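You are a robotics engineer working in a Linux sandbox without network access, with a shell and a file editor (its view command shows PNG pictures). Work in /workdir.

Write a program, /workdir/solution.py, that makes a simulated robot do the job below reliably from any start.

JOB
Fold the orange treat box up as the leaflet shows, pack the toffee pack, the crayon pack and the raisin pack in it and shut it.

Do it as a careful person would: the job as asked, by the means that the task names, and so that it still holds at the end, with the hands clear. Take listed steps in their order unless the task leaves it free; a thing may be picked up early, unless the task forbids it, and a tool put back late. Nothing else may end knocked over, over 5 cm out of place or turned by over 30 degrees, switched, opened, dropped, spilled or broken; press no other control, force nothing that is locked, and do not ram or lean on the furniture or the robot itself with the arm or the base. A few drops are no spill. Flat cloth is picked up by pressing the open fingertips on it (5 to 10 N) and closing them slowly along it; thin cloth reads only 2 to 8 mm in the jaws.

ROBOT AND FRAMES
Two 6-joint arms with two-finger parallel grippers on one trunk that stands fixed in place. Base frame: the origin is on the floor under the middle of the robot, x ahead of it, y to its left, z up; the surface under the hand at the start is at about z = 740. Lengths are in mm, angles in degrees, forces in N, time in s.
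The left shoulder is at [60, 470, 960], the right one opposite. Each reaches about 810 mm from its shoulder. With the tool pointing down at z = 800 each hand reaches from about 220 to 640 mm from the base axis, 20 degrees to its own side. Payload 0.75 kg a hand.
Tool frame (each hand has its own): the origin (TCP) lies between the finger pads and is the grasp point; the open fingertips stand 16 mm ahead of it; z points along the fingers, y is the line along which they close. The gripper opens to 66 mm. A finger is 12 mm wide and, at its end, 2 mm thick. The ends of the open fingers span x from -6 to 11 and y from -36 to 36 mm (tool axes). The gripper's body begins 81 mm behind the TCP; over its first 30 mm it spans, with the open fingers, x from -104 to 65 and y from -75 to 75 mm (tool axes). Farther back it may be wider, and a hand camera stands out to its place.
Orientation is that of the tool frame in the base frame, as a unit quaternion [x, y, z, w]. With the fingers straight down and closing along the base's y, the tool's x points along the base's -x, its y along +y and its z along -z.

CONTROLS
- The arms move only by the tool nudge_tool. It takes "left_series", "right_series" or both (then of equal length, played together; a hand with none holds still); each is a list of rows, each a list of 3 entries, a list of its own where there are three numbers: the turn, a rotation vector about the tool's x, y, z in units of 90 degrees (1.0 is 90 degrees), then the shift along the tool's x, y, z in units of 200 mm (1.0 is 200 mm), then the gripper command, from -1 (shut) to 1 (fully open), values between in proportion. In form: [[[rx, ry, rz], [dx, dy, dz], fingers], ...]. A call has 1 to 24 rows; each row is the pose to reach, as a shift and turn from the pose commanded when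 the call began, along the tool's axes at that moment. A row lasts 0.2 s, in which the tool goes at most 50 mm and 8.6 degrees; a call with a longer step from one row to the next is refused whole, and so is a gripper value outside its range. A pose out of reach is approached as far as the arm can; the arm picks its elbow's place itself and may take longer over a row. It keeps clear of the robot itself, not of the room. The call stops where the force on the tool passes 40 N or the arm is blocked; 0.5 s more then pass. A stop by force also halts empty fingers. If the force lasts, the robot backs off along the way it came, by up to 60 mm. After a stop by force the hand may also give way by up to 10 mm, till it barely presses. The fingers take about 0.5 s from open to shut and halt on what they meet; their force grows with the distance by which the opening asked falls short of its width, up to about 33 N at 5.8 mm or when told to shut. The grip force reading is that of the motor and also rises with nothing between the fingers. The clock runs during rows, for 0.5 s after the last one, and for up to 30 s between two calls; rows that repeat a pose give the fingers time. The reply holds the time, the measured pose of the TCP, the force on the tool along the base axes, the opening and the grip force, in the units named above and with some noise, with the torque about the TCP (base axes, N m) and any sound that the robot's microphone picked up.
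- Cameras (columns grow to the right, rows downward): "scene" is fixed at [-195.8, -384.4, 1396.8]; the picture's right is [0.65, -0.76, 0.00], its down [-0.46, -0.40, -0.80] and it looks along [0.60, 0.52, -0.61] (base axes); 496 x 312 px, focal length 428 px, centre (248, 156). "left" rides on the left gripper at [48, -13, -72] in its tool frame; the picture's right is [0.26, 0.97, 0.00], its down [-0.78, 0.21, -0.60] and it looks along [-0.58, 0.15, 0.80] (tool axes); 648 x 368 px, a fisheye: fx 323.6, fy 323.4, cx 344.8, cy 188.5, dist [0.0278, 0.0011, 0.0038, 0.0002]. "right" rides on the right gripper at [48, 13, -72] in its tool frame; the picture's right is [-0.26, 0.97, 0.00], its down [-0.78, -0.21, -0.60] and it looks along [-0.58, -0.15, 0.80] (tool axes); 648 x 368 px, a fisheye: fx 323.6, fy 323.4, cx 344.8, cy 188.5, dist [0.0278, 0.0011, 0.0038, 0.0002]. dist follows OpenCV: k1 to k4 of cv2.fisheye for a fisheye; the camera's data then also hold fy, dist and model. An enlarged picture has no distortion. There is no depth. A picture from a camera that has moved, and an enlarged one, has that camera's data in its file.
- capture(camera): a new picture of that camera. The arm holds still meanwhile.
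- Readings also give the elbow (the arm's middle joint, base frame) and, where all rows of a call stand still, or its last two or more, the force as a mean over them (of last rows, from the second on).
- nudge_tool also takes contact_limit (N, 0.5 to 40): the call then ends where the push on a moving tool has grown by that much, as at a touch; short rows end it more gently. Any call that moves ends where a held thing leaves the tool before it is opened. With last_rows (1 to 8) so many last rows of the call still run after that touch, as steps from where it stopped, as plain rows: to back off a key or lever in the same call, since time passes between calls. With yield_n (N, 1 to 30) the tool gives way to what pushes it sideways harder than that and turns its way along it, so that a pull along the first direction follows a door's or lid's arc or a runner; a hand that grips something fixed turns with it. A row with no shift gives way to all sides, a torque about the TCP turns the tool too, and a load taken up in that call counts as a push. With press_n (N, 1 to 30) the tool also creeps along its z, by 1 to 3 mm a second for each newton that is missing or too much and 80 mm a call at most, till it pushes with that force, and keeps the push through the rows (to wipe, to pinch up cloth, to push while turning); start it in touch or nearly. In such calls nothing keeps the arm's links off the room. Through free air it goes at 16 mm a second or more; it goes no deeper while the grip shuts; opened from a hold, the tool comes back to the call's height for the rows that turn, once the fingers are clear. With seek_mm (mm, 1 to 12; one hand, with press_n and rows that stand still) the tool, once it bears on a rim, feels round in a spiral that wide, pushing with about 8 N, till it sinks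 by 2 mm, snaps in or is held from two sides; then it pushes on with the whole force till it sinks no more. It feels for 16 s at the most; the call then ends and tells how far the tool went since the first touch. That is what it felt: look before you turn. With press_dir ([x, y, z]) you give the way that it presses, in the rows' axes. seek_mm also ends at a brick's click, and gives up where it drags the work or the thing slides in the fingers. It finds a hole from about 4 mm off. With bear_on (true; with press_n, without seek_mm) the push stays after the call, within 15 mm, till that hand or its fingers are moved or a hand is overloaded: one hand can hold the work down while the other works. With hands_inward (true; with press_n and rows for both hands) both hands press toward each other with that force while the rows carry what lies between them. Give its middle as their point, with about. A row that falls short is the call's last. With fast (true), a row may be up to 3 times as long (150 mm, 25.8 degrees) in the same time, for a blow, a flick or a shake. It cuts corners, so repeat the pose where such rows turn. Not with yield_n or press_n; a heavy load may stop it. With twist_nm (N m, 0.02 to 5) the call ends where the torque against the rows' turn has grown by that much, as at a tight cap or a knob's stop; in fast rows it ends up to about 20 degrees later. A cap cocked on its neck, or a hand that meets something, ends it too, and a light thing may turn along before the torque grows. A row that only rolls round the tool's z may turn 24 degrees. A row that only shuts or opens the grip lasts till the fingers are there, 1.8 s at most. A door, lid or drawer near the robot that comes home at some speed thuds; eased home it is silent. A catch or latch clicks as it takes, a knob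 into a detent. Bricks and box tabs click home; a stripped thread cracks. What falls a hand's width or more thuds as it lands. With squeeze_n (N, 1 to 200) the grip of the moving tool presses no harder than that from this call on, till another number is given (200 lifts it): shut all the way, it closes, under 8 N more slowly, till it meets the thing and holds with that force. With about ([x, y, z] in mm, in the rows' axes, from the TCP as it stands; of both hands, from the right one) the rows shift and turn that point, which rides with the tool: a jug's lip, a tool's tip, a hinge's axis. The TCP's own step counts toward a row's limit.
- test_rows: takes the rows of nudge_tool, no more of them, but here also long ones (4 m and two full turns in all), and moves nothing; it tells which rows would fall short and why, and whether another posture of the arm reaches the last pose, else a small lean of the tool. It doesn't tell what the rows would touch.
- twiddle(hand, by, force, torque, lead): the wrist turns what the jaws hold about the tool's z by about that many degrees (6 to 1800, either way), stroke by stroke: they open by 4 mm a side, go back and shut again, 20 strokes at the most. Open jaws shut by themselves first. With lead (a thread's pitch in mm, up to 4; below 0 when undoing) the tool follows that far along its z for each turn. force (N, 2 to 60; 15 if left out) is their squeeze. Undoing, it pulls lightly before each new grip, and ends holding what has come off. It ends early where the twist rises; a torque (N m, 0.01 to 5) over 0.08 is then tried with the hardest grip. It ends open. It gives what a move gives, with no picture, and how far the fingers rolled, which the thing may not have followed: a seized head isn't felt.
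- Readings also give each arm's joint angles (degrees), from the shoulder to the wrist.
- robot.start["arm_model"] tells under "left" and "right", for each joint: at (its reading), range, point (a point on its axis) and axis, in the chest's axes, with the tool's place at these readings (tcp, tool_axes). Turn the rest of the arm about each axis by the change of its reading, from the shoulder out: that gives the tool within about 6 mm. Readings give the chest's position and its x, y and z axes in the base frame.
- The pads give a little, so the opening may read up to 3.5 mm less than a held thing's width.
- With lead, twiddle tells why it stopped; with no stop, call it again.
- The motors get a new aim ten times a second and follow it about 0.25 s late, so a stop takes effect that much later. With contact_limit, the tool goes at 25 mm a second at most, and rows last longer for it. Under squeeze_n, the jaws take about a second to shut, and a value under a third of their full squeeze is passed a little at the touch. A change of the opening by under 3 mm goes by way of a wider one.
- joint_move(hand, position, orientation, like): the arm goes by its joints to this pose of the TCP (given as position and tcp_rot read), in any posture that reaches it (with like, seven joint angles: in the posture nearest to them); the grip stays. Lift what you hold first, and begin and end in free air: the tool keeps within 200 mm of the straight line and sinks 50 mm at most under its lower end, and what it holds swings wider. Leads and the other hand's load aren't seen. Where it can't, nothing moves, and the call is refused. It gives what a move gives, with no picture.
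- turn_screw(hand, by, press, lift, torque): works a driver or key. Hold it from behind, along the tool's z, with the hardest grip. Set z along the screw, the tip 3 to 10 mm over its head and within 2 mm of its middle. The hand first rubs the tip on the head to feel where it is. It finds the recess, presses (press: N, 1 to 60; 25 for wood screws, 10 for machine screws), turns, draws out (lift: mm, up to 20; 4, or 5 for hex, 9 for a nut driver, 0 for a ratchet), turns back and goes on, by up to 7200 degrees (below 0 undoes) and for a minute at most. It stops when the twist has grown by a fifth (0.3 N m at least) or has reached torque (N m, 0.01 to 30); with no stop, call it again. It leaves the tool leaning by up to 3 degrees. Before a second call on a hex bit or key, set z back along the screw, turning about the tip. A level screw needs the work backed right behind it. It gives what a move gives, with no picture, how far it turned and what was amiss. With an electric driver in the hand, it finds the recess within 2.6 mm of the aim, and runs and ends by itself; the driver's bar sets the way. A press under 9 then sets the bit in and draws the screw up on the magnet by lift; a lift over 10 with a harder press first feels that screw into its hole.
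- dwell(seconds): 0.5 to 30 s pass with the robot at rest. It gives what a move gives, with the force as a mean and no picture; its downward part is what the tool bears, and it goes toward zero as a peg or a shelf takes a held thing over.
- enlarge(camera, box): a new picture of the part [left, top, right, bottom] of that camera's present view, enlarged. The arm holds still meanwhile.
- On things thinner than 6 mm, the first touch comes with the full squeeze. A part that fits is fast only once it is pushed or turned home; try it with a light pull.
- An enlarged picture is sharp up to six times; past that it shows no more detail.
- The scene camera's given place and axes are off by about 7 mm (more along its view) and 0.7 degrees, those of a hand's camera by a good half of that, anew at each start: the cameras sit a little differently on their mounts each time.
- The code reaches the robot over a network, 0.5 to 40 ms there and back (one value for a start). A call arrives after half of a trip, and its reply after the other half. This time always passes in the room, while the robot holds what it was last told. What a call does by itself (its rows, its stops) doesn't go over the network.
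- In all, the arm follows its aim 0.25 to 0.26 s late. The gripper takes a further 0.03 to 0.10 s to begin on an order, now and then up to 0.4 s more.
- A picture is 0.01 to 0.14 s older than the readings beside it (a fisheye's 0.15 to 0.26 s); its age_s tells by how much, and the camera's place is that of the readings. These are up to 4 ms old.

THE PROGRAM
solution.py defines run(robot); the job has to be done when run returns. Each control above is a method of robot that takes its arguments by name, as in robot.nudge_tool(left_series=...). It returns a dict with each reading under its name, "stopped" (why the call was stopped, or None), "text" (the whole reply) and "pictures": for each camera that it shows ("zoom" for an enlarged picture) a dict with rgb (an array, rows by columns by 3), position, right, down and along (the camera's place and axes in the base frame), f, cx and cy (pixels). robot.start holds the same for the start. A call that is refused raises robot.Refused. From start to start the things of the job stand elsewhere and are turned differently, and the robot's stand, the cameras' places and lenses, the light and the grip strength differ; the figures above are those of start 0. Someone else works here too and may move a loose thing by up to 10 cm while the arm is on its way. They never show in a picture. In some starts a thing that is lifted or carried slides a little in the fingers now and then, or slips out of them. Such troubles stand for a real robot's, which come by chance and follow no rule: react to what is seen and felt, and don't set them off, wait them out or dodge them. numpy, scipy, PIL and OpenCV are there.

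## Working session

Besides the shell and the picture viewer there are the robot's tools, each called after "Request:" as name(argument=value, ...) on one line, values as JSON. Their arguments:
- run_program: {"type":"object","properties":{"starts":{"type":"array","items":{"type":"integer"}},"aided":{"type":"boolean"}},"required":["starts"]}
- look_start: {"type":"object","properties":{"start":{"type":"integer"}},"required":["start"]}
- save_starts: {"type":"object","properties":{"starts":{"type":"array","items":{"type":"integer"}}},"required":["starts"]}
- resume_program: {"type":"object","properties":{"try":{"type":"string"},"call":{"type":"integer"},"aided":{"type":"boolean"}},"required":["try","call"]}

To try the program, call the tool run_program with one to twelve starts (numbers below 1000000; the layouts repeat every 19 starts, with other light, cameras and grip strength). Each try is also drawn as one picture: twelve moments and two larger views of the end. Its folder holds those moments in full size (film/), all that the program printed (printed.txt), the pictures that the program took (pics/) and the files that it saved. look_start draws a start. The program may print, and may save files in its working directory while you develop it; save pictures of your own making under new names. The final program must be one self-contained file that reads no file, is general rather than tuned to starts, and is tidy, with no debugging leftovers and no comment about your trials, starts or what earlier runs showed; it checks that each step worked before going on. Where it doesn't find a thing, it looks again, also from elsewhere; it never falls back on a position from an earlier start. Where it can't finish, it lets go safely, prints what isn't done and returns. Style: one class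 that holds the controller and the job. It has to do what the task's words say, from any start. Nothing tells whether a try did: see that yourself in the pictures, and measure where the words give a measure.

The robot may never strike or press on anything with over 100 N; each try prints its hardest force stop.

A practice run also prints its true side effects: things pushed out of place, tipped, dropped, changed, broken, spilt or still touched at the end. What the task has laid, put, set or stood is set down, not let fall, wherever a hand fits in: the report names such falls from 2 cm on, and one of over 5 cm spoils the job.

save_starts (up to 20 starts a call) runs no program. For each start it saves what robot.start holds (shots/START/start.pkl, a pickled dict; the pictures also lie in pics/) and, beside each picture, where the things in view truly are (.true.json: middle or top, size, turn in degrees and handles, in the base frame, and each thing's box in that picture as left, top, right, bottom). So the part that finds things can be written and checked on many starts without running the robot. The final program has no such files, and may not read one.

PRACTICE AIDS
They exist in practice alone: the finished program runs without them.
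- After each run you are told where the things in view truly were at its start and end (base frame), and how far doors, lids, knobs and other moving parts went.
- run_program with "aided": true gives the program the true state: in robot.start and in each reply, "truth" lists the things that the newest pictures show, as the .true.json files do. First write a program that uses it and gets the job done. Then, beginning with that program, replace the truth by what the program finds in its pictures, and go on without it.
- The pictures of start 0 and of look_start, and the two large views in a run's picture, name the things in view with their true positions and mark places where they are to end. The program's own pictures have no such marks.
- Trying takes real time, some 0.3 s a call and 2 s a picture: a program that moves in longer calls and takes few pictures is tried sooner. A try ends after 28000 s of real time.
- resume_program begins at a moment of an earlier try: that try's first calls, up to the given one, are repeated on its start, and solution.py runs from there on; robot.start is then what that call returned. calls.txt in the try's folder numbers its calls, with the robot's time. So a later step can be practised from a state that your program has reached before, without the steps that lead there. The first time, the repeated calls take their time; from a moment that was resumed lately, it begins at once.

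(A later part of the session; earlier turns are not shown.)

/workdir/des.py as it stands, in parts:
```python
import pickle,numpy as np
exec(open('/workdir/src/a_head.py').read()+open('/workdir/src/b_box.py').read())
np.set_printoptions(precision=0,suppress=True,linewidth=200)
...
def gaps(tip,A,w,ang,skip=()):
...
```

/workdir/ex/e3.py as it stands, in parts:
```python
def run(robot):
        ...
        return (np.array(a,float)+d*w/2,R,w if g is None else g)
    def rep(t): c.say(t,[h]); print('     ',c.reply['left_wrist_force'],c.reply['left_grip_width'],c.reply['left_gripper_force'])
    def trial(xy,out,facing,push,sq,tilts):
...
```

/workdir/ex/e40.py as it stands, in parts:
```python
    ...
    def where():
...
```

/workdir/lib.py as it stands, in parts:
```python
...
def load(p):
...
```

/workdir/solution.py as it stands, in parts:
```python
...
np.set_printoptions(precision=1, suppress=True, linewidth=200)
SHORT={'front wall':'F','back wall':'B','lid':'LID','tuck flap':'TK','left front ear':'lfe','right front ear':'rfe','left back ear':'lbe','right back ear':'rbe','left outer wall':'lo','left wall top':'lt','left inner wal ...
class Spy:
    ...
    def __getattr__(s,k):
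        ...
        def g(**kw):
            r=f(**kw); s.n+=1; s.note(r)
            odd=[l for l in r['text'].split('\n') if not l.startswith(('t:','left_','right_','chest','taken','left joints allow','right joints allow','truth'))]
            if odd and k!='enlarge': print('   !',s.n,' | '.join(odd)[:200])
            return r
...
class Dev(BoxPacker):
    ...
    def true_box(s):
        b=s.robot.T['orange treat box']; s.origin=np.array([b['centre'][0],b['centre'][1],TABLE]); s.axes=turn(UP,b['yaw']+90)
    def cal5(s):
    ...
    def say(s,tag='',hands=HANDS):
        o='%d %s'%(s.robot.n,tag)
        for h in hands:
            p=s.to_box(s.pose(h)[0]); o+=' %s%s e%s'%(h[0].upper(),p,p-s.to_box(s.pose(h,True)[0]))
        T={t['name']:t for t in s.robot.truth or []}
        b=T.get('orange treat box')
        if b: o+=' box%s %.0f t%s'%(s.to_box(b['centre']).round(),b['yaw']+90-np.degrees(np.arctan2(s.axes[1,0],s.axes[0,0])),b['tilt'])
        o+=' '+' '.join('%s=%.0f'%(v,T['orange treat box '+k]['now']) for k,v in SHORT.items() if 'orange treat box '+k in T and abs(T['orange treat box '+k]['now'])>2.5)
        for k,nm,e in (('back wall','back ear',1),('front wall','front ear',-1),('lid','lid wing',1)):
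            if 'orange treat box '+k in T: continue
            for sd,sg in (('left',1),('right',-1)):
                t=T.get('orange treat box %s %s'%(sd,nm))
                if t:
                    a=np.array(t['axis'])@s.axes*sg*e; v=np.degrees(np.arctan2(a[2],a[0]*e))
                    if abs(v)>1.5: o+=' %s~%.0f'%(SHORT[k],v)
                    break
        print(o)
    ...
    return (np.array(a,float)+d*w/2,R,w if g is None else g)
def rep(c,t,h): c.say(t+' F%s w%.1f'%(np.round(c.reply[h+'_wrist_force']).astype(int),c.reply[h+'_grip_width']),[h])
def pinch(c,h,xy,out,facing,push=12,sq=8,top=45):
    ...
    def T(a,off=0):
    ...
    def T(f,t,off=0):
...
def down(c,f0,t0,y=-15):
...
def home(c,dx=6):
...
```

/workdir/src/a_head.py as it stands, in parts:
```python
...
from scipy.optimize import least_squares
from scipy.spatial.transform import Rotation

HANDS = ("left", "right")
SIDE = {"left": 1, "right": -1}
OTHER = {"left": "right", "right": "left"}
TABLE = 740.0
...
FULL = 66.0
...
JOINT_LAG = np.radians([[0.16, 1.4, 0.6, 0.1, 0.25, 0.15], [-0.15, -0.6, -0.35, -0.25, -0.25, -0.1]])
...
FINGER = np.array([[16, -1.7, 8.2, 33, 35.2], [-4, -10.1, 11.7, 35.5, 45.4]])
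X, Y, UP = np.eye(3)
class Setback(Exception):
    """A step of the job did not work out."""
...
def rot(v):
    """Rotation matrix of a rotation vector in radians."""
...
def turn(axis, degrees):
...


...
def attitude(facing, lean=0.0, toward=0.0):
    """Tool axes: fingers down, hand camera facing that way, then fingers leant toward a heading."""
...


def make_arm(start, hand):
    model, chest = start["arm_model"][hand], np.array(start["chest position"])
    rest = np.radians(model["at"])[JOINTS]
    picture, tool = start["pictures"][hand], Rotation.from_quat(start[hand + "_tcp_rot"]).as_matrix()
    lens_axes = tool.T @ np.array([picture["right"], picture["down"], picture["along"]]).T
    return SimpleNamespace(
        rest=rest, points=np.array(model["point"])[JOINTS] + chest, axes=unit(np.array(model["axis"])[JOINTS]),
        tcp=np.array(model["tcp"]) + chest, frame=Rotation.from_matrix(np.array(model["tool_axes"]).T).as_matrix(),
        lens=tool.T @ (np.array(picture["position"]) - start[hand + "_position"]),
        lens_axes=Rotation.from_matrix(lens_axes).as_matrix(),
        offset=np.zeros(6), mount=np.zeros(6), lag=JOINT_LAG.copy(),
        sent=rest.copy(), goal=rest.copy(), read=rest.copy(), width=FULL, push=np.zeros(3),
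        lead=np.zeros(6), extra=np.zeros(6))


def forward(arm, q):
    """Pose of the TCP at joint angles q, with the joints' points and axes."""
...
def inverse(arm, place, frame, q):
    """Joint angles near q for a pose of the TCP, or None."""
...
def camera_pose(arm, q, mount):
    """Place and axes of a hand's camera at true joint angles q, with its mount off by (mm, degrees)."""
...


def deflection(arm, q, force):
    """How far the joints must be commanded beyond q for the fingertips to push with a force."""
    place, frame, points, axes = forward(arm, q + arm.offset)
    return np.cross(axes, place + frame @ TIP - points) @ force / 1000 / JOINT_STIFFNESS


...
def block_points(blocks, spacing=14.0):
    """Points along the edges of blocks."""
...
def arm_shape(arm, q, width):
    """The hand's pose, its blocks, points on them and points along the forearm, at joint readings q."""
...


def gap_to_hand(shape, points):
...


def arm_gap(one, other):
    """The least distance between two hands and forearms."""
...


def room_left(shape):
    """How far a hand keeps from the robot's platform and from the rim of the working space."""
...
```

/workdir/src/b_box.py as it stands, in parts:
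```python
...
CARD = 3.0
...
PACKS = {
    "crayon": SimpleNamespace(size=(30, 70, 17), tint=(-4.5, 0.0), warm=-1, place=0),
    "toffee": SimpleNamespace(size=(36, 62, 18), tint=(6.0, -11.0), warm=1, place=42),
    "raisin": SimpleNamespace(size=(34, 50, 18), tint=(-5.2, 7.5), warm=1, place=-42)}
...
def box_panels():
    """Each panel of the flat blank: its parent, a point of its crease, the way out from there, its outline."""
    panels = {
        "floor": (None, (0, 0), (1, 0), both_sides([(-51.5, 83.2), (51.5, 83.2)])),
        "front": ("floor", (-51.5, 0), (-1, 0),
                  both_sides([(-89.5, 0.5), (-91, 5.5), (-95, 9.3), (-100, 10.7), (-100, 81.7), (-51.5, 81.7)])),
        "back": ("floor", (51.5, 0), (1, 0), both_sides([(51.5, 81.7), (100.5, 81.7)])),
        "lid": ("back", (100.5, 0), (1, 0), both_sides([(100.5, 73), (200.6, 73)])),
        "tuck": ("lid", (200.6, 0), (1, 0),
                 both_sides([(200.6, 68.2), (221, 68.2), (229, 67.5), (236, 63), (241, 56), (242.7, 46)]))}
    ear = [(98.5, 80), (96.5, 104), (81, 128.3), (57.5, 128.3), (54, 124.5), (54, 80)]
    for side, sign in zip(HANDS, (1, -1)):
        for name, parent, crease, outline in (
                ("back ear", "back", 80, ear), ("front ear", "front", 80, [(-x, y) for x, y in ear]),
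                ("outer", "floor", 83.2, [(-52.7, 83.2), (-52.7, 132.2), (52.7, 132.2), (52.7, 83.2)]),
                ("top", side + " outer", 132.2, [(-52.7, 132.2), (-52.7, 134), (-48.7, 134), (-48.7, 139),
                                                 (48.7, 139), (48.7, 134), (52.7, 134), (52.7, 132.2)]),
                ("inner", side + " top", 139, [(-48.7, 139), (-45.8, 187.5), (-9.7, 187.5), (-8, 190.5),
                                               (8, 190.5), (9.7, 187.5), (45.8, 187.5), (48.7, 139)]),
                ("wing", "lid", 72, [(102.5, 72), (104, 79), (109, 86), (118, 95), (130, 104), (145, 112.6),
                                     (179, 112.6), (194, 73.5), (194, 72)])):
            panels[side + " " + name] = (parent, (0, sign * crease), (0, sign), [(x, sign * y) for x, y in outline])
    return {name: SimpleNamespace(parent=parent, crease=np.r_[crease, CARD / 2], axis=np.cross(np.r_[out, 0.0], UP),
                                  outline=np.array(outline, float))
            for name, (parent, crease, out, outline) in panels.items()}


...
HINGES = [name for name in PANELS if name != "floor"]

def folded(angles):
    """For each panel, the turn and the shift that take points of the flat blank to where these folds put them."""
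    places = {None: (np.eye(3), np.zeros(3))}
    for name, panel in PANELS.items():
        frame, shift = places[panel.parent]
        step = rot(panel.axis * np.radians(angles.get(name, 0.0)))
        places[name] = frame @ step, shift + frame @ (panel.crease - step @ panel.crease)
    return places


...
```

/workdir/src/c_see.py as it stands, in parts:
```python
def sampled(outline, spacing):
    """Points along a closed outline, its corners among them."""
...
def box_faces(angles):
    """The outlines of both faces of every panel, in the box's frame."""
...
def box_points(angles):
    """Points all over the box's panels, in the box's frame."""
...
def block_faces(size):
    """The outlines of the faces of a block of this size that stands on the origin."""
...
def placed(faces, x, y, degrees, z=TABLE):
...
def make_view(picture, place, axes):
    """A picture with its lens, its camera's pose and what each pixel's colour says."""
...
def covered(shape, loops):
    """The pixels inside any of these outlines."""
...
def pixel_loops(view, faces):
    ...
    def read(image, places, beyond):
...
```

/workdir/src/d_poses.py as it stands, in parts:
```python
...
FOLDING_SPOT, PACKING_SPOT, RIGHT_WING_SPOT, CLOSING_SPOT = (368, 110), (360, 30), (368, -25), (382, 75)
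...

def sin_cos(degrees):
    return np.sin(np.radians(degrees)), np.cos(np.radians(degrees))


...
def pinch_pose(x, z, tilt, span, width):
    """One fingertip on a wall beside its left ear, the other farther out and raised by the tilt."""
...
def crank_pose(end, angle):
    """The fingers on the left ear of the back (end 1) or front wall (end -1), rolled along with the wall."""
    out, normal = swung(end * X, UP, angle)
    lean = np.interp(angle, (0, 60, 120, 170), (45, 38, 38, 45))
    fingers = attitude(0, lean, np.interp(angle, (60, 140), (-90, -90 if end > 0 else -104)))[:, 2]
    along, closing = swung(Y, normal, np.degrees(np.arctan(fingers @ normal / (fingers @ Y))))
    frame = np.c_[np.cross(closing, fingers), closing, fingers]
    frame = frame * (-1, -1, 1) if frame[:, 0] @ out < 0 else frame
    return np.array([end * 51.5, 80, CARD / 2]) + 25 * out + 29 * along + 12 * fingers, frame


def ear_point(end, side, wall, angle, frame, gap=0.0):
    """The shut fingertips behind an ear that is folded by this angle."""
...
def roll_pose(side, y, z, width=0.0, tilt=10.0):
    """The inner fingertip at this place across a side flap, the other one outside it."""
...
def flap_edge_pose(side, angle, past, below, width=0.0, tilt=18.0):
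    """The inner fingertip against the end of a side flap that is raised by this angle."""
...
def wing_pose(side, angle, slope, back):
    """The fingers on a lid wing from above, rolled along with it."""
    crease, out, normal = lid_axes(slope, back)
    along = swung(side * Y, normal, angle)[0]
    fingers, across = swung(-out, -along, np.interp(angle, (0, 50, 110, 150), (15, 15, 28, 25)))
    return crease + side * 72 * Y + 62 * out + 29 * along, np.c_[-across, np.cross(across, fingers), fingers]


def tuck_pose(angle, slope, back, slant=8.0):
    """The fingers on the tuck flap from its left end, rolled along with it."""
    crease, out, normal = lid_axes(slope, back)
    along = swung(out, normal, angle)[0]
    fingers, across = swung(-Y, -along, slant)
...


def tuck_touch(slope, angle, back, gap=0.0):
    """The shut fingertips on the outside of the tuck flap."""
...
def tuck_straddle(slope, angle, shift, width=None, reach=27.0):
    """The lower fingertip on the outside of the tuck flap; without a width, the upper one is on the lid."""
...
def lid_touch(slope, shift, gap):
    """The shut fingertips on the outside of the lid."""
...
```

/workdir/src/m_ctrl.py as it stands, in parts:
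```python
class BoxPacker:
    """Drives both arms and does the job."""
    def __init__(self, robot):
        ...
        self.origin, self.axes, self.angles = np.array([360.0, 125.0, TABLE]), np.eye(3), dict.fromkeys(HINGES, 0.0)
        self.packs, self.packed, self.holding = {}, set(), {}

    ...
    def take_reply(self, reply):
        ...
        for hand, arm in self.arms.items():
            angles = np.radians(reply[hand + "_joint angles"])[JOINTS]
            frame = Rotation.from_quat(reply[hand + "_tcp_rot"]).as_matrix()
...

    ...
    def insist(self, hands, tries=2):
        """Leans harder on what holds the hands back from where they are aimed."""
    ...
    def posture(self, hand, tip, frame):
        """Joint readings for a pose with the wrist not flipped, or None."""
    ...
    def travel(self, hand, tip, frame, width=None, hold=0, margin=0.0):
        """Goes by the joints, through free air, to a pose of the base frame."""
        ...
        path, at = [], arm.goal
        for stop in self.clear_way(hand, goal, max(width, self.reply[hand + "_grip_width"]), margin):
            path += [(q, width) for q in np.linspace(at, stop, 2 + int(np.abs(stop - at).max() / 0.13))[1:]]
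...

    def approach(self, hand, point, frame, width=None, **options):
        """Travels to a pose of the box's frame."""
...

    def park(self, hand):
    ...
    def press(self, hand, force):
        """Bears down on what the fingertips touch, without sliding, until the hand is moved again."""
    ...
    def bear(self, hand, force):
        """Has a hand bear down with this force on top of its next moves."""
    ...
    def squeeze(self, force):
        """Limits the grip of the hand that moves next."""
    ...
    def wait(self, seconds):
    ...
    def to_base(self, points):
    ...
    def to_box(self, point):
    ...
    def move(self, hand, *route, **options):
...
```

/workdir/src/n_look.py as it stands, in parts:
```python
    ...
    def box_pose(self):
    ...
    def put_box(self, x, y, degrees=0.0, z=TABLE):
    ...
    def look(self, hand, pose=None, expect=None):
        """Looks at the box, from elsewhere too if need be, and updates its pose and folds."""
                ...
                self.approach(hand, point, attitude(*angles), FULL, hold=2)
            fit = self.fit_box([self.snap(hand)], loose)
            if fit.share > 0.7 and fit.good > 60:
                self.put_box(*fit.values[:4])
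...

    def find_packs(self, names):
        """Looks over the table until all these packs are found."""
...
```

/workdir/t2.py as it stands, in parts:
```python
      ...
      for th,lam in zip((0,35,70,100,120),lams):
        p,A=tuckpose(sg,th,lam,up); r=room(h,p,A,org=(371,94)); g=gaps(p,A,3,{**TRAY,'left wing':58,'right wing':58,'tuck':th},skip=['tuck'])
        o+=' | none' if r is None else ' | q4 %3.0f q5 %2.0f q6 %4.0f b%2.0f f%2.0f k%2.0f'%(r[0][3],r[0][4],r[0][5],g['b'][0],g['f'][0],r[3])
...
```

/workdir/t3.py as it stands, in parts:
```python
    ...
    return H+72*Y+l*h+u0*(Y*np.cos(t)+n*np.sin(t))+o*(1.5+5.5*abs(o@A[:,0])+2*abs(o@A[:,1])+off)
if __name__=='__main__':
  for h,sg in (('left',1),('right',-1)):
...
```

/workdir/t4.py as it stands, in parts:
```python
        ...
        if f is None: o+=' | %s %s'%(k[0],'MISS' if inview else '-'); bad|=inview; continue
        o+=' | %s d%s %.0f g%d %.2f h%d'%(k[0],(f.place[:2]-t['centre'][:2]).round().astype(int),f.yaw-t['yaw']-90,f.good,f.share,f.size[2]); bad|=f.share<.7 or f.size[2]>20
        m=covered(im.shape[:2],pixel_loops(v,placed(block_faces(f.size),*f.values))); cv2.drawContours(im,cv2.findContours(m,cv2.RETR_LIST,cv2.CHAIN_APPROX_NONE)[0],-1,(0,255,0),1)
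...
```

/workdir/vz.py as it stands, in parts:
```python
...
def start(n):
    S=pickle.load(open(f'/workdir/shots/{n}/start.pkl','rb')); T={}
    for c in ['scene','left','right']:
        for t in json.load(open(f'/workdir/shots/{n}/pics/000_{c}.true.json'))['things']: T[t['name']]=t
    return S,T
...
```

```bash
cd /workdir && cat > src/p_job.py <<'E'

    # ------------------------------------------------------------------ holding and moving the box

    def hold_flap(self, hand):
        """Presses the shut fingertips on the hand's own side flap while that lies flat."""
        frame = attitude(167, 41, -104) if hand == "left" else attitude(0, 40, 90)
        y = 112 if hand == "left" else -118
        self.approach(hand, (0, y, 70), frame, 0.0)
        self.move(hand, ((0, y, 11),), step=30, exact=True)
        self.move(hand, ((0, y, 4),), step=3, hold=1)
        self.press(hand, 15)
        self.holding[hand] = (0.0, [(0, 0, 6), (0, 0, 60)])

    def hold_front(self, hand):
        """Grips the front wall and bears down on it."""
        side = SIDE[hand]
        point, frame = np.array([-55, side * 22, 34]), turn(Y, -8) @ attitude(side * 90, 42, -side * 90)
        self.approach(hand, point + (-9, side * 50, 75), frame, 30.0)
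        self.move(hand, (point + (-4, side * 20, 35),), step=20, exact=True)
        self.move(hand, (point,), step=10)
        self.holding[hand] = (26.0, [(-5, side * 20, 32), (-22, side * 100, 70)])
        self.grip(hand)
        self.bear(hand, 8)
        self.move(hand, (point,))

    def grip(self, hand, force=200):
        """Shuts the fingers where they are aimed."""
        self.squeeze(force)
        self.follow({hand: [(self.arms[hand].goal, 0.0)]}, hold=3, free=False)

    def let_go(self, hand):
        """Ends a hand's hold on the box and draws it away."""
        if hand not in self.holding:
            return
        width, shifts = self.holding.pop(hand)
        point = self.tip(hand)
        self.bear(hand, 0)
        if width:
            self.move(hand, (point,))
            self.squeeze(200)
            self.move(hand, (point, None, width), step=20, hold=2)
        self.move(hand, *[(point + shift,) for shift in shifts], step=15)

    def slide(self, hand, spot):
        """Slides the box to a spot by the wall that the hand grips."""
        tip, frame = self.pose(hand, aimed=True)
        pose, force = (self.to_box(tip), self.axes.T @ frame), -self.arms[hand].push[2]
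        self.bear(hand, 0)
        self.put_box(*spot, z=self.origin[2])
        self.move(hand, pose, hold=1)
        self.bear(hand, force)
        self.move(hand, pose)

    def stands_at(self, spot, within, degrees):
        pose = self.box_pose()
        return np.linalg.norm(pose[:2] - spot) < within and abs(pose[2]) < degrees

    def drag_to(self, spot, within, degrees):
        """Drags the open box to a spot with two fingertips on its floor."""
        frame = attitude(0, 28 if self.angles["back"] > 30 else 0, 0)
        for _ in range(6):
            if self.stands_at(spot, within, degrees):
                return
            for hand in HANDS:
                self.let_go(hand)
            self.park("right")
            self.approach("left", (0, 20, 70), frame, FULL)
            self.move("left", ((0, 20, 12),), step=30, exact=True)
            self.move("left", ((0, 20, 4),), step=3, hold=1)
            self.bear("left", 15)
            self.move("left", ((0, 20, 3),), step=3)
            point = np.r_[self.tip("left")[:2], 3]
            self.put_box(*spot, z=self.origin[2])
            self.move("left", (point, frame), step=6, hold=1)
            self.bear("left", 0)
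            self.move("left", (point + 4 * UP,), (point + 60 * UP,), step=10)
            self.look("left", "top")
        raise Setback("the box does not follow the fingers")

    # ------------------------------------------------------------------ walls and ears

    def lay_out(self):
        """Moves the packs out of the way and the flat box to where both hands can fold it."""
        self.park("left")
        self.find_packs(PACKS)
        for name in sorted(PACKS, key=lambda name: self.packs[name].place[1]):
            if not self.lies_well(name, self.packs[name]):
                self.put_aside(name)
        self.park("right")
        self.look("left", "top")
        self.drag_to(FOLDING_SPOT, 7, 3)

    def tip_up_ear(self, x):
        """Raises a flat ear a little by pinching its edge, so that a finger can get under it."""
        self.approach("left", *pinch_pose(x, 60, -2.6, FULL, FULL))
        self.move("left", pinch_pose(x, 10, -2.6, FULL, FULL), step=30, exact=True)
        self.move("left", pinch_pose(x, 3, -2.6, FULL, FULL), step=3, hold=1)
        self.move("left", pinch_pose(x, 3, -2.6, 60, 60), step=3, hold=1)
        self.bear("left", 12)
        self.move("left", pinch_pose(x, 3.5, -2.6, 60, 60), step=3)
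        self.squeeze(8)
        self.move("left", pinch_pose(x, 3.5, -2.6, 57, 40), step=6, hold=1)
        self.move("left", *[pinch_pose(x, 3.5 + t / 25, t, 57.5 - t * t / 420, 36) for t in np.linspace(0, 38, 10)], step=12)
        self.bear("left", 0)
        self.move("left", pinch_pose(x, 9, 38, 54, 36), pinch_pose(x, 12, 38, FULL, FULL), step=6, hold=1)
        self.move("left", pinch_pose(x, 60, 23, FULL, FULL), step=20)

    def crank_wall(self, wall):
        """Takes a wall by its ear and folds it right over, so that it springs back to about upright."""
        end = ENDS[wall]
        point, frame = crank_pose(end, 0)
        edge = np.clip(CARD / 2 + 48 * sin_cos(self.angles["left %s ear" % wall])[0], 13, 30)
        self.approach("left", (point[0], 132, 65), frame, 20.0)
        self.move("left", ((point[0], 140, edge),), step=20, exact=True)
        self.move("left", ((point[0], point[1] + 19, (edge + 16) / 2),), (point + (0, 2, 4),), step=4, hold=1)
        self.move("left", (point + 2 * UP,))
        self.holding["left"] = (30.0, [(0, 4, 10), (12 * (end > 0), 22, 70), (18 * (end > 0), 28, 110)])
        self.grip("left")
        self.move("left", *[crank_pose(end, angle) for angle in range(10, 171, 5)], step=14, hold=1)
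        self.wait(10)
        self.move("left", *[crank_pose(end, angle) for angle in range(140, 79, -10)], step=14, hold=1)
        self.let_go("left")

    def raise_walls(self):
        """Stands up the back wall and the front wall."""
        self.drag_to(FOLDING_SPOT, 20, 8)
        flat = [wall for wall in ENDS if self.angles[wall] < 30]
        for attempt in range(4):
            low = [wall for wall in flat if self.angles["left %s ear" % wall] < 13]
            if not low:
                break
            if attempt == 3:
                raise Setback("an ear does not come up")
            for wall in low:
                self.tip_up_ear(70 * ENDS[wall])
            self.look("left", "ears", {"left %s ear" % wall: 20 for wall in low})
        for wall in flat:
            if "right" not in self.holding:
                self.hold_flap("right")
                self.look("left", "ears")
            self.crank_wall(wall)
            self.look("left", "side", {wall: 78, "left %s ear" % wall: 25})
            if self.angles[wall] < 60:
                raise Setback("the %s wall does not stand" % wall)

    def fold_ear(self, hand, wall):
        """Sweeps an ear right round, so that it springs back to about square."""
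        side, end = SIDE[hand], ENDS[wall]
        frame = attitude(*EAR_ATTITUDES[hand, wall])

        def at(angle, gap=0.0):
            return ear_point(end, side, self.angles[wall], angle, frame, gap)

        start = at(0, 26)
        self.approach(hand, (start[0], side * 160, 60), frame, 0.0)
        self.move(hand, ((start[0], side * 145, 20),), step=30, exact=True)
        self.move(hand, (start,), step=15)
        self.move(hand, *[(at(angle),) for angle in range(0, 161, 10)], hold=2)
        self.move(hand, *[(at(angle),) for angle in range(140, 59, -20)], step=12)
        self.move(hand, (at(60) + (0, side * 25, 50),), (at(60) + (0, side * 30, 100),), step=20)

    def fold_ears(self):
        """Folds in the four ears, each pair while the other hand holds the box down."""
        self.drag_to(FOLDING_SPOT, 20, 8)
        for hand in HANDS:
            walls = [wall for wall in ("front", "back") if self.angles["%s %s ear" % (hand, wall)] < 55]
            if not walls:
                continue
            if OTHER[hand] not in self.holding:
                self.let_go(hand)
                self.park(hand)
                self.hold_flap(OTHER[hand])
                self.look(hand, "side")
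            for wall in walls:
                self.fold_ear(hand, wall)
            self.look(hand, "side", {"back": 76, **{"%s %s ear" % (hand, wall): 82 for wall in walls}})
            if any(self.angles["%s %s ear" % (hand, wall)] < 55 for wall in walls):
                raise Setback("a %s ear still stands out" % hand)

    def right_wall(self, wall):
        """Pushes a wall that leans outward back up."""
        if wall == "back":
            self.approach("right", (125, -150, 100), attitude(0, 38, 85), 0.0)
            self.move("right", ((125, -88, 90),), step=25)
            self.move("right", ((54, -88, 95),), step=10, hold=2)
            self.move("right", ((100, -100, 95),), ((100, -150, 120),), step=20)
        else:
            self.approach("right", (-92, -70, 80), attitude(0, 20, 70), 0.0)
            self.move("right", ((-92, -62, 36),), step=25)
            self.move("right", ((-60, -62, 36),), hold=2)
            self.move("right", ((-85, -62, 40),), ((-85, -90, 110),), step=20)

    def raise_side(self, hand):
        """Lifts a side flap off the table by its edge, takes it lower down and stands it up."""
        side = SIDE[hand]
        self.approach(hand, *roll_pose(side, 200, 50, 0.0, 18))
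        self.move(hand, roll_pose(side, 200, 8, 0.0, 18), step=20, exact=True)
        self.move(hand, roll_pose(side, 200, 1, 0.0, 18), step=3, hold=1)
        self.move(hand, roll_pose(side, 182, 1, 0.0, 18), step=3, hold=1)
        self.move(hand, *[flap_edge_pose(side, a, 10 + a / 5, min(10, 0.9 * a)) for a in range(3, 31, 3)], step=12, hold=1)
        self.move(hand, roll_pose(side, 205, 45, 0.0, 18), roll_pose(side, 203, 5, 0.0, 18), step=12, hold=1)
        self.move(hand, roll_pose(side, 183, 5, 0.0, 18), step=4, hold=1)
        self.move(hand, *[flap_edge_pose(side, a, np.interp(a, (12, 40, 90), (9, 12, 4)), np.interp(a, (12, 40, 90), (16, 17, 24)),
                                         np.interp(a, (60, 87), (0, 46)), np.interp(a, (30, 60, 87), (18, 15, 10)))
                          for a in range(12, 88, 3)], step=12, hold=1)

    def roll_side(self, hand):
        """Rolls a raised side flap over the ears and squeezes it down till its tab clicks; the grip stays."""
        side, clicks = SIDE[hand], self.clicks
        self.move(hand, roll_pose(side, 72, 72, 46), roll_pose(side, 62, 60, 46), roll_pose(side, 58, 50, 46), step=6, hold=1)
        self.move(hand, roll_pose(side, 58, 36, 42), step=6, hold=1)
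        if hand == "left":
            self.let_go("right")
        self.move(hand, roll_pose(side, 59, 26, 36), step=6, hold=1)
        self.move(hand, roll_pose(side, 60, 11, 30), step=6, hold=1)
        self.holding[hand] = (30.0, [(0, side * 3, 40), (0, side * 60, 90)])
        for _ in range(3):
            self.squeeze(200)
            self.move(hand, (roll_pose(side, 75, 11, 10)[0], None, 0.0), step=20, hold=5)
            self.squeeze(20)
            self.bear(hand, 15)
            self.move(hand, (roll_pose(side, 75, 5, 10)[0],), step=3, hold=3)
            if self.clicks > clicks:
                break
            self.bear(hand, 0)
            self.move(hand, (roll_pose(side, 75, 14, 10)[0], None, 22.0), hold=2)
        else:
            raise Setback("the %s wall's tab does not click" % hand)
        self.squeeze(200)
        self.move(hand, (roll_pose(side, 75, 15, 10)[0],), step=3, hold=2)
        self.angles.update({hand + " outer": 89, hand + " top": 84, hand + " inner": 96})

    def fold_sides(self):
        """Folds up both double side walls and slides the tray to where it is packed."""
        if self.angles["right inner"] < 80:
            self.drag_to(FOLDING_SPOT, 20, 8)
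            if "left" not in self.holding:
                self.hold_flap("left")
                self.look("right", "side")
            for wall, least in (("back", 83), ("front", 76)):
                if self.angles[wall] < least:
                    self.right_wall(wall)
            self.look("right", "top", {"back": 85})
            self.raise_side("right")
            self.roll_side("right")
        if self.angles["left inner"] < 80:
            self.let_go("left")
            self.look("left", "ears")
            self.raise_side("left")
            self.roll_side("left")
            self.slide("left", PACKING_SPOT)
            self.let_go("left")
        self.look("left", "side", {"back": 84, "front": 84})
        if min(self.angles[hand + " outer"] for hand in HANDS) < 78:
            raise Setback("a side wall has sprung open")

    # ------------------------------------------------------------------ packs

    def grip_frame(self, name, pack, leans, obstacles):
        """Tool axes in which the right hand can take a pack across its width, or None."""
        others = [np.concatenate(placed(block_faces(other.size), *other.values))[::3]
                  for key, other in self.packs.items() if key != name]
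        obstacles = np.concatenate([obstacles[obstacles[:, 2] > TABLE + 12], [(0, 0, 0)]] + others)
        for lean in leans:
            for yaw in (pack.yaw, pack.yaw - np.copysign(180, pack.yaw))[:1 + (abs(pack.yaw) > 60)]:
                frame = attitude(yaw, lean, yaw)
                shapes = []
                for rise in (0, 40):
                    q = self.posture("right", pack.place + rise * UP, frame)
                    if q is not None and q[4] > 0.15:
                        shapes.append(arm_shape(self.arms["right"], q, pack.size[1] + 18))
                if len(shapes) == 2 and all(room_left(s) > 14 and gap_to_hand(s, obstacles) > 4 for s in shapes):
                    return frame
        return None

    def lies_well(self, name, pack):
        """Whether a pack is clear of the folding and can be taken from there once the tray stands."""
        rim = np.concatenate(placed(block_faces(pack.size), *pack.values))[::3]
        x, y = np.abs(rim[:, 0] - FOLDING_SPOT[0]), FOLDING_SPOT[1] - rim[:, 1]
        if self.angles["right inner"] < 80:
            swept = np.concatenate([placed([box_points({})], *pose)[0]
                                    for pose in np.linspace(self.box_pose(), (*FOLDING_SPOT, 0), 4)])
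            if np.any((x < 45) & (y < 238) | (x < 105) & (y < 185)) or cdist(rim[:, :2], swept[:, :2]).min() < 14:
                return False
        tray = placed([box_points(TRAY)], *PACKING_SPOT, 0)[0]
        return pack.place[1] < -90 and self.grip_frame(name, pack, [PACKING_LEAN], tray) is not None

    def take_pack(self, name, leans):
        """Looks at a pack from close by, grips it and lifts it a little; returns the tool's lean."""
        for _ in range(4):
            pack, obstacles = self.packs[name], self.to_base(box_points(self.angles))
            frame = self.grip_frame(name, pack, leans, obstacles)
            if frame is None:
                raise Setback("the %s pack is out of the hand's reach" % name)
            self.travel("right", pack.place + frame @ (15, 0, -85), frame, FULL, hold=2)
            seen = locate_pack(self.snap("right"), name)
            if not seen or seen.share < 0.5 or seen.good < 60:
                self.find_packs([name])
                continue
            self.packs[name] = seen
            frame = self.grip_frame(name, seen, leans, obstacles)
            if frame is not None and np.linalg.norm(seen.place - pack.place) < 15 and abs(sin_cos(seen.yaw - pack.yaw)[0]) < 0.25:
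                break
        else:
            raise Setback("the %s pack is not where it was seen" % name)
        point = self.to_box(seen.place)
        self.move("right", (point + 26 * UP, self.axes.T @ frame, seen.size[1] + 18), step=20, exact=True)
        self.move("right", (point,), step=6, hold=1)
        self.grip("right", 15)
        self.carried = name
        self.check_load()
        self.move("right", (point + 28 * UP,), step=10)
        return np.degrees(np.arccos(-frame[2, 2]))

    def check_load(self):
        name = self.carried
        if not -5 < self.reply["right_grip_width"] - self.packs[name].size[1] < 8:
            self.carried = None
            raise Setback("the %s pack is not in the fingers" % name)

    def release_pack(self, point, *away):
        """Lowers the carried pack to a point, opens the fingers a little and draws them back."""
        self.check_load()
        self.move("right", (point,), step=6, hold=1)
        self.check_load()
        self.squeeze(200)
        self.move("right", (point, None, self.packs[self.carried].size[1] + 5), step=20, hold=2)
        self.carried = None
        self.move("right", *away, step=15)

    def put_aside(self, name):
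        """Sets a pack down on a free spot near the table's right edge."""
        pack = self.packs[name]
        spots = sorted(((x, y) for x in range(300, 541, 12) for y in (-176, -150, -110)),
                       key=lambda spot: abs(spot[0] - pack.place[0]) + 2 * (spot[1] + 176))
        others = [np.concatenate(placed(block_faces(other.size), *other.values))[:, :2]
                  for key, other in self.packs.items() if key != name] + [self.to_base(box_points(self.angles))[:, :2]]
        for spot in spots:
            laid = SimpleNamespace(size=pack.size, yaw=0.0, values=np.r_[spot, 0.0], place=np.r_[spot, pack.place[2]])
            rim = np.concatenate(placed(block_faces(pack.size), *laid.values))[::3, :2]
            if cdist(rim, np.concatenate(others)).min() > 16 and self.lies_well(name, laid):
                break
        else:
            raise Setback("there is no free spot for the %s pack" % name)
        lean = self.take_pack(name, (PACKING_LEAN, 18, 8, 0, -10))
        point = self.to_box(laid.place)
        self.move("right", (point + 28 * UP, self.axes.T @ attitude(0, lean, 0)), step=15, exact=True)
        self.release_pack(point, (point + 45 * UP,))
        self.packs[name] = laid

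    def put_in(self, name):
        """Carries a pack low to the tray, over its wall, and lays it in its place."""
        self.take_pack(name, [PACKING_LEAN])
        across, size = PACKS[name].place, self.packs[name].size
        here, level = self.tip("right"), attitude(0, PACKING_LEAN, 0)
        lane, tilt = (-205 if here[0] > 20 else -150), 15 * np.sign(across)
        self.move("right", ((here[0], min(here[1], lane), here[2]),), ((-15, lane, here[2]), level), step=20)
        self.check_load()
        self.look_again()
        frame = turn(X, tilt) @ level
        point = np.array([4, across, CARD + size[2] / 2 + size[1] / 2 * abs(sin_cos(tilt)[0])])
        above = point - 55 * frame[:, 2] + 12 * X
        self.move("right", ((-15, -135, 72 + size[2] / 2), level), ((-15, across / 2, 72 + size[2] / 2),), (above, frame),
                  step=18, exact=True)
        self.release_pack(point, (above,), ((-20, across / 3, 105), level))
        self.packed.add(name)
        del self.packs[name]

    def look_again(self):
        """Checks with the waiting left hand's camera that the box is still where it was."""
        before = self.box_pose(), self.origin[2]
        self.look("left")
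        if np.abs(self.box_pose() - before[0]).max() < 4:
            self.put_box(*before[0], before[1])

    def bring_tray(self, spot):
        if not self.stands_at(spot, 15, 6):
            self.park("right")
            self.hold_front("left")
            self.slide("left", spot)
            self.let_go("left")
            self.look("left", "side")

    def count_packs(self):
        """Looks into the tray and notes which packs lie in it."""
        self.look("right", "front")
        self.packed = set()
        for name in PACKS:
            fit = locate_pack(self.view, name, TABLE + CARD)
            if fit and np.all(np.abs(self.to_box(fit.place)[:2]) < (35, 62)):
                self.packed.add(name)
                self.packs.pop(name, None)

    def fill(self):
        """Lays the three packs side by side in the tray."""
        self.bring_tray(PACKING_SPOT)
        self.approach("left", *WATCH)
        self.count_packs()
        missing = [name for name in PACKS if name not in self.packed]
        if missing:
            self.find_packs(missing)
        for name in missing:
            if not self.lies_well(name, self.packs[name]):
                self.put_aside(name)
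            self.put_in(name)
        self.count_packs()
        if len(self.packed) < len(PACKS):
            raise Setback("not all packs lie in the box")

    # ------------------------------------------------------------------ lid

    def lid_state(self):
        """How far the lid is forward of upright, and the back wall's fold."""
        return self.angles["back"] + self.angles["lid"] - 90, self.angles["back"]

    def fold_wing(self, hand):
        """Rolls a lid wing far over, so that it springs back to about square."""
        side, name = SIDE[hand], hand + " wing"
        for _ in range(3):
            if self.angles[name] > 79:
                return
            poses = {angle: wing_pose(side, angle, *self.lid_state()) for angle in range(-30, 151)}
            first = int(np.clip(self.angles[name], -30, 90))
            point, frame = poses[first]
            self.approach(hand, point - 70 * frame[:, 2] + (0, side * 10, 10), frame, 30.0)
            self.move(hand, (point - 45 * frame[:, 2],), step=20, exact=True)
            self.move(hand, (point,), hold=1)
            self.holding[hand] = (26.0, [-50 * poses[96][1][:, 2] + (0, side * 10, 0)])
            self.grip(hand)
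            self.move(hand, *[poses[angle] for angle in range(150, first, -5)[::-1]], step=14, hold=2)
            self.wait(4)
            self.move(hand, *[poses[angle] for angle in (140, 130, 120, 110, 96)], step=14)
            self.let_go(hand)
            self.look(hand, "front", {name: 84, "lid": self.angles["lid"]})
        if self.angles[name] <= 76:
            raise Setback("the %s does not stay folded" % name)

    def fold_wings(self):
        """Folds both lid wings, each while the other hand holds the front wall."""
        if self.angles["right wing"] <= 76:
            self.park("right")
            self.look("left", "side")
            self.hold_front("left")
            self.slide("left", RIGHT_WING_SPOT)
            self.look("right", "front", {"lid": self.angles["lid"]})
            self.fold_wing("right")
            self.park("right")
            self.slide("left", CLOSING_SPOT)
            self.let_go("left")
            self.look("left", "side")
        self.bring_tray(CLOSING_SPOT)
        if self.angles["left wing"] <= 76:
            self.park("left")
            self.hold_front("right")
            self.look("left", "side", {"lid": self.angles["lid"]})
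            self.fold_wing("left")

    def fold_tuck(self):
        """Creases the tuck flap and swings the lid down by it, so that the lid stays leaning over the tray."""
        if self.angles["tuck"] > 30 and self.lid_state()[0] > 15:
            return
        self.bring_tray(CLOSING_SPOT)
        if "right" not in self.holding:
            self.park("left")
            self.hold_front("right")
        self.look("left", "side", {"lid": self.angles["lid"], "tuck": self.angles["tuck"]})
        slope, back = self.lid_state()
        first = self.angles["tuck"]
        poses = [tuck_pose(angle, slope, back, np.interp(angle, (0, 60, 100), (26, 14, 8))) for angle in np.linspace(first, 100, 20)]
        point, frame = poses[0]
        self.approach("left", point - 60 * frame[:, 2] + 20 * UP, frame, 30.0)
        self.move("left", (point - 45 * frame[:, 2],), step=20, exact=True)
        self.move("left", (point,), hold=1)
        self.holding["left"] = (30.0, [(0, 40, 5), (0, 60, 80)])
        self.grip("left")
        self.move("left", *poses[1:], step=14, hold=3)
        self.move("left", tuck_pose(85, slope, back), tuck_pose(72, slope + 2, back), step=10)
        self.let_go("right")
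        self.bear("left", 3)
        self.move("left", *[tuck_pose(np.interp(s, (0, 60), (72, 50)), s, back) for s in np.linspace(slope + 6, 60, 16)], hold=1)
        self.bear("left", 0)
        self.move("left", *[tuck_pose(50, s, back) for s in (56, 50, 44)], hold=1)
        point, frame = tuck_pose(48, 42, back)
        up = frame[:, 1] * np.sign(frame[2, 1])
        self.move("left", (point + 5 * up, frame, 14.0), (point + 12 * up, frame, 30.0), hold=2)
        self.move("left", (point + 12 * up + 38 * Y,), (point + (0, 60, 80),), step=12)
        del self.holding["left"]
        self.look("left", "side", {"back": 90, "lid": 30, "tuck": 48})
        if self.angles["tuck"] <= 30 or self.lid_state()[0] <= 15:
            raise Setback("the lid does not stay down")

    def back_up(self):
        """Stands the left fingers on the table behind the box, so that it cannot slide away."""
        self.approach("left", (85, 100, 90), attitude(0, 2, 180), 60.0)
        self.move("left", ((85, 0, 75),), ((82, 0, 60),), ((80, 0, 12),), step=20, exact=True)
        self.move("left", ((70, 0, 9),), step=4, hold=1)
        self.move("left", ((70, 0, 1),), step=3, hold=1)
        self.press("left", 10)
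        self.holding["left"] = (0.0, [(5, 0, 6), (12, 0, 70)])

    def tuck_in(self):
        """Folds the tuck flap under with one fingertip and leads it in behind the front wall with the other on the lid."""
        def push(*poses, step=4):
            self.move("right", *poses, step=step, hold=1)
            self.insist(["right"], 1)

        shift = 6.0
        self.move("right", *[tuck_straddle(55, 55, 0, width, 24) for width in (10, 29, 48)], hold=2)
        for slope, angle in ((55, 70), (56, 86), (57, 101), (58, 106)):
            push(tuck_straddle(slope, angle, shift, 48.0))
        push(tuck_straddle(58, 106, shift, 38.0), tuck_straddle(58, 106, shift), step=2)
        for slope in (64, 70, 75):
            push(tuck_straddle(slope, 106, shift))
        for _ in range(4):
            if self.pose("right")[0][2] - self.pose("right", aimed=True)[0][2] < 6:
                break
            shift += 2
            push(tuck_straddle(75, 106, shift))
        self.arms["right"].extra *= 0.5
        self.move("right", tuck_straddle(75, 100, shift - 2, 29.0), step=3)
        self.arms["right"].extra *= 0
        self.move("right", tuck_straddle(75, 100, shift - 5, 29.0), step=3, hold=1)

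    def shut(self):
        """Tucks the flap in and presses the lid home."""
        self.bring_tray(CLOSING_SPOT)
        (slope, back), angle = self.lid_state(), self.angles["tuck"]
        point, frame, _ = tuck_touch(slope, angle, back, 14)
        self.approach("right", point + (0, -70, 15), frame, 0.0)
        self.move("right", (point,), step=15, exact=True)
        self.move("right", *[tuck_touch(s, angle + 4, back) for s in np.linspace(slope, 55, 6)], step=5, hold=1)
        self.holding["right"] = (0.0, [(-10, 0, 10), (-50, -60, 60)])
        self.look("left", "side", {"lid": 142 - back})
        self.back_up()
        self.tuck_in()
        self.let_go("left")
        self.move("left", ((60, 38, 95), *lid_touch(74, 6, 12)[1:]), lid_touch(74, 6, 12), step=15, exact=True)
        self.move("left", lid_touch(77, 6, -1), step=4, hold=1)
        self.let_go("right")
        self.move("left", lid_touch(84, 6, -1), lid_touch(92, 6, -2), step=4, hold=1)
        self.press("left", 12)
        self.wait(5)
        self.move("left", lid_touch(90, 6, 6), lid_touch(90, 6, 70), step=10)
        self.angles.update(lid=90, tuck=90)
        self.park("right")
        self.wait(8)
        self.look("left", "side", {"back": 90, "lid": 85, "tuck": 90})
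        if self.lid_state()[0] < 84:
            raise Setback("the lid has sprung open")

    # ------------------------------------------------------------------ the job

    def stand_clear(self):
        """Sets down or lets go of whatever the hands hold and draws them back."""
        for hand, arm in self.arms.items():
            self.bear(hand, 0)
            arm.extra = np.zeros(6)
        for hand in HANDS[::-1]:
            try:
                if hand == "right" and self.carried:
                    name = self.carried
                    point = self.to_box(self.packs[name].place)
                    self.move(hand, (np.r_[point[:2], max(self.tip(hand)[2], point[2])],), step=15)
                    self.release_pack(point, (point + 45 * UP,))
                if hand not in self.holding and self.tip(hand)[2] < 100:
                    self.holding[hand] = (0.0, [(0, SIDE[hand] * 3, 15), (0, SIDE[hand] * 20, 110 - self.tip(hand)[2])])
                self.let_go(hand)
                self.park(hand)
            except Setback as setback:
                print("While drawing back:", setback)
        self.squeeze(200)

    def steps(self):
        return [("finding the flat box", self.calibrate), ("laying it out", self.lay_out),
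                ("raising the front and back walls", self.raise_walls), ("folding in the ears", self.fold_ears),
                ("folding the side walls", self.fold_sides), ("packing", self.fill), ("folding the wings", self.fold_wings),
                ("folding the tuck flap", self.fold_tuck), ("shutting the lid", self.shut)]

    def attempt(self, what, step):
        """Does a step, trying again after a setback; tells whether it worked."""
        for count in range(4):
            try:
                if count and step != self.calibrate:
                    self.look("left", "side", dict(self.angles))
                step()
                return True
            except Setback as setback:
                print("Setback while %s: %s." % (what, setback))
                self.stand_clear()
        return False

    def do_job(self):
        steps = self.steps()
        while steps and self.attempt(*steps[0]):
            steps.pop(0)
        self.stand_clear()
        print("Not done: %s." % ", ".join(what for what, _ in steps) if steps else "The box is folded, packed and shut.")
E
cat > src/z_run.py <<'E'


def run(robot):
    BoxPacker(robot).do_job()
E
python3 - <<'E'
s=open('src/a_head.py').read()
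s=s.replace("from scipy.spatial.transform","from scipy.spatial.distance import cdist\nfrom scipy.spatial.transform")
open('src/a_head.py','w').write(s)
s=open('src/d_poses.py').read()
s=s.replace('''

def sin_cos''','''WATCH = (0, 170, 190), attitude(-90, 20, -90), FULL
EAR_ATTITUDES = {("left", "back"): (178, 44, -56), ("left", "front"): (167, 41, -104),
                 ("right", "back"): (-21, 28, 32), ("right", "front"): (-38, 24, 94)}
PACKING_LEAN = 28


def sin_cos''',1)
open('src/d_poses.py','w').write(s)
s=open('src/b_box.py').read()
s=s.replace('''

def folded(''','''ENDS = {"back": 1, "front": -1}
TRAY = {"back": 84, "front": 84, **{name: 90 for name in HINGES if name.endswith(("ear", "outer", "top", "inner"))}}


def folded(''',1)
open('src/b_box.py','w').write(s)
s=open('src/m_ctrl.py').read()
s=s.replace("self.packs, self.packed, self.holding = {}, set(), {}","self.packs, self.packed, self.carried, self.holding, self.view = {}, set(), None, {}, None")
open('src/m_ctrl.py','w').write(s)
s=open('src/n_look.py').read()
s=s.replace("            fit = self.fit_box([self.snap(hand)], loose)\n","            self.view = self.snap(hand)\n            fit = self.fit_box([self.view], loose)\n")
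open('src/n_look.py','w').write(s)
E
mv dev.py dev_old.py
cat > dev.py <<'E'


import pickle, os, copy, sys, time
np.set_printoptions(precision=1, suppress=True, linewidth=220)
TN={'front wall':'front','back wall':'back','lid':'lid','tuck flap':'tuck'}
for _s in HANDS: TN.update({_s+' '+a:_s+' '+b for a,b in (('front ear',)*2,('back ear',)*2,('outer wall','outer'),('wall top','top'),('inner wall','inner'),('lid wing','wing'))})
short=lambda n:''.join(w[0] for w in n.split()) if ' ' in n else n[0].upper()
class Spy:
    def __init__(s, robot): s.r=robot; s.n=0; s.start=robot.start; s.Refused=robot.Refused; s.truth=[]; s.T={}; s.note(robot.start)
    def note(s,r):
        if r.get('truth'):
            s.truth=r['truth']
            for t in r['truth']: s.T[t['name']]=t
    def __getattr__(s,k):
        f=getattr(s.r,k)
        def g(**kw):
            s.n+=1; r=f(**kw); s.note(r)
            odd=[l for l in r['text'].split('\n') if l and not l.startswith(('t:','left_','right_','chest','taken','left joints allow','right joints allow','truth'))]
            if odd and k!='enlarge': print('   !',s.n,' | '.join(odd)[:200])
            return r
        return g
class Dev(BoxPacker):
    """Logs everything; with a state file, goes on from a marked step."""
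    def __init__(s, robot, state=None):
        spy=Spy(robot); s.mock=type(robot).__name__=='Mock'; s.log=open('log.txt','w',buffering=1)
        if state:
            d=pickle.load(open(state,'rb')); spy.n=d.pop('n'); s.__dict__.update(d); s.robot=spy
            if s.mock: robot.sync(s)
        else: super().__init__(spy)
        if s.mock: robot.dev=s
    def mark(s,name):
        d={k:v for k,v in s.__dict__.items() if k not in('robot','mock','log')}; d['n']=s.robot.n; d['view']=None
        d['reply']={k:v for k,v in s.reply.items() if k!='pictures'}
        pickle.dump(d,open(name+'.pkl','wb')); print('MARK',name,'call',s.robot.n,'t',s.reply['t'])
    def attempt(s,what,step):
        s.mark(step.__name__); return super().attempt(what,step)
    def truth_angles(s):
        return {TN[t['name'][17:]]:t['now'] for t in s.robot.truth if t['name'][17:] in TN}
    def take_reply(s,r):
        super().take_reply(r)
    def follow(s,paths,**k):
        f=sys._getframe(1); names=[]
        while f and len(names)<2:
            n=f.f_code.co_name
            if n not in('go','move','push','approach','follow'): names.append('%s:%d'%(n,f.f_lineno) if not names else n)
            f=f.f_back
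        s.where='<'.join(names)
        try: super().follow(paths,**k)
        finally:
            o='%d t%.0f %s'%(s.robot.n,s.reply['t'],s.where)
            for h in paths:
                p=s.tip(h); o+=' %s%s e%s F%s w%.1f'%(h[0].upper(),p,p-s.to_box(s.pose(h,True)[0]),np.round(s.reply[h+'_wrist_force']).astype(int),s.reply[h+'_grip_width'])
            b=[t for t in s.robot.truth if t['name']=='orange treat box']
            if b and not s.mock: b=b[0]; o+=' box%s %.0f t%s'%(s.to_box(b['centre']).round(),b['yaw']+90-s.box_pose()[2],b['tilt'])
            if not s.mock: o+=' '+' '.join('%s=%.0f'%(short(n),a) for n,a in s.truth_angles().items() if abs(a)>2.5)
            print(re.sub(r'\s+',' ',o).replace('[ ','['),file=s.log)
    def snap(s,hand):
        v=super().snap(hand); s.n_pic=s.robot.n
        if not s.mock: pickle.dump(dict(hand=hand,place=v.place,axes=v.axes,q=s.arms[hand].read,truth=s.robot.truth,pose=s.box_pose(),angles=dict(s.angles)),open('v%03d.pkl'%s.robot.n,'wb'))
        return v
    def fit_box(s,views,loose):
        f=super().fit_box(views,loose); sd=np.sqrt(np.diag(f.doubt)); T=s.truth_angles() if not s.mock else {}
        o='  look %d g%d %.2f at%s z%.1f sd%s'%(s.robot.n,f.good,f.share,f.values[:3],f.values[3]-TABLE,sd[:3])
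        b=[t for t in s.robot.truth if t['name']=='orange treat box']
        if b and not s.mock: o+=' err%s'%(f.values[:3]-[*b[0]['centre'][:2],b[0]['yaw']+90])
        for n,a,d in zip(HINGES,f.values[4:],sd[4:]):
            if (n in loose and len(loose)<9) or abs(a-s.angles[n])>6 or abs(a-T.get(n,a))>6: o+=' %s=%.0f~%.0f'%(short(n),a,d)+('(%.0f)'%T[n] if n in T else '')
        print(re.sub(r'(?<=\S) +',' ',o).replace('[ ','['))
        if not s.mock: pickle.dump(dict(values=f.values,loose=loose),open('f%03d.pkl'%s.robot.n,'wb'))
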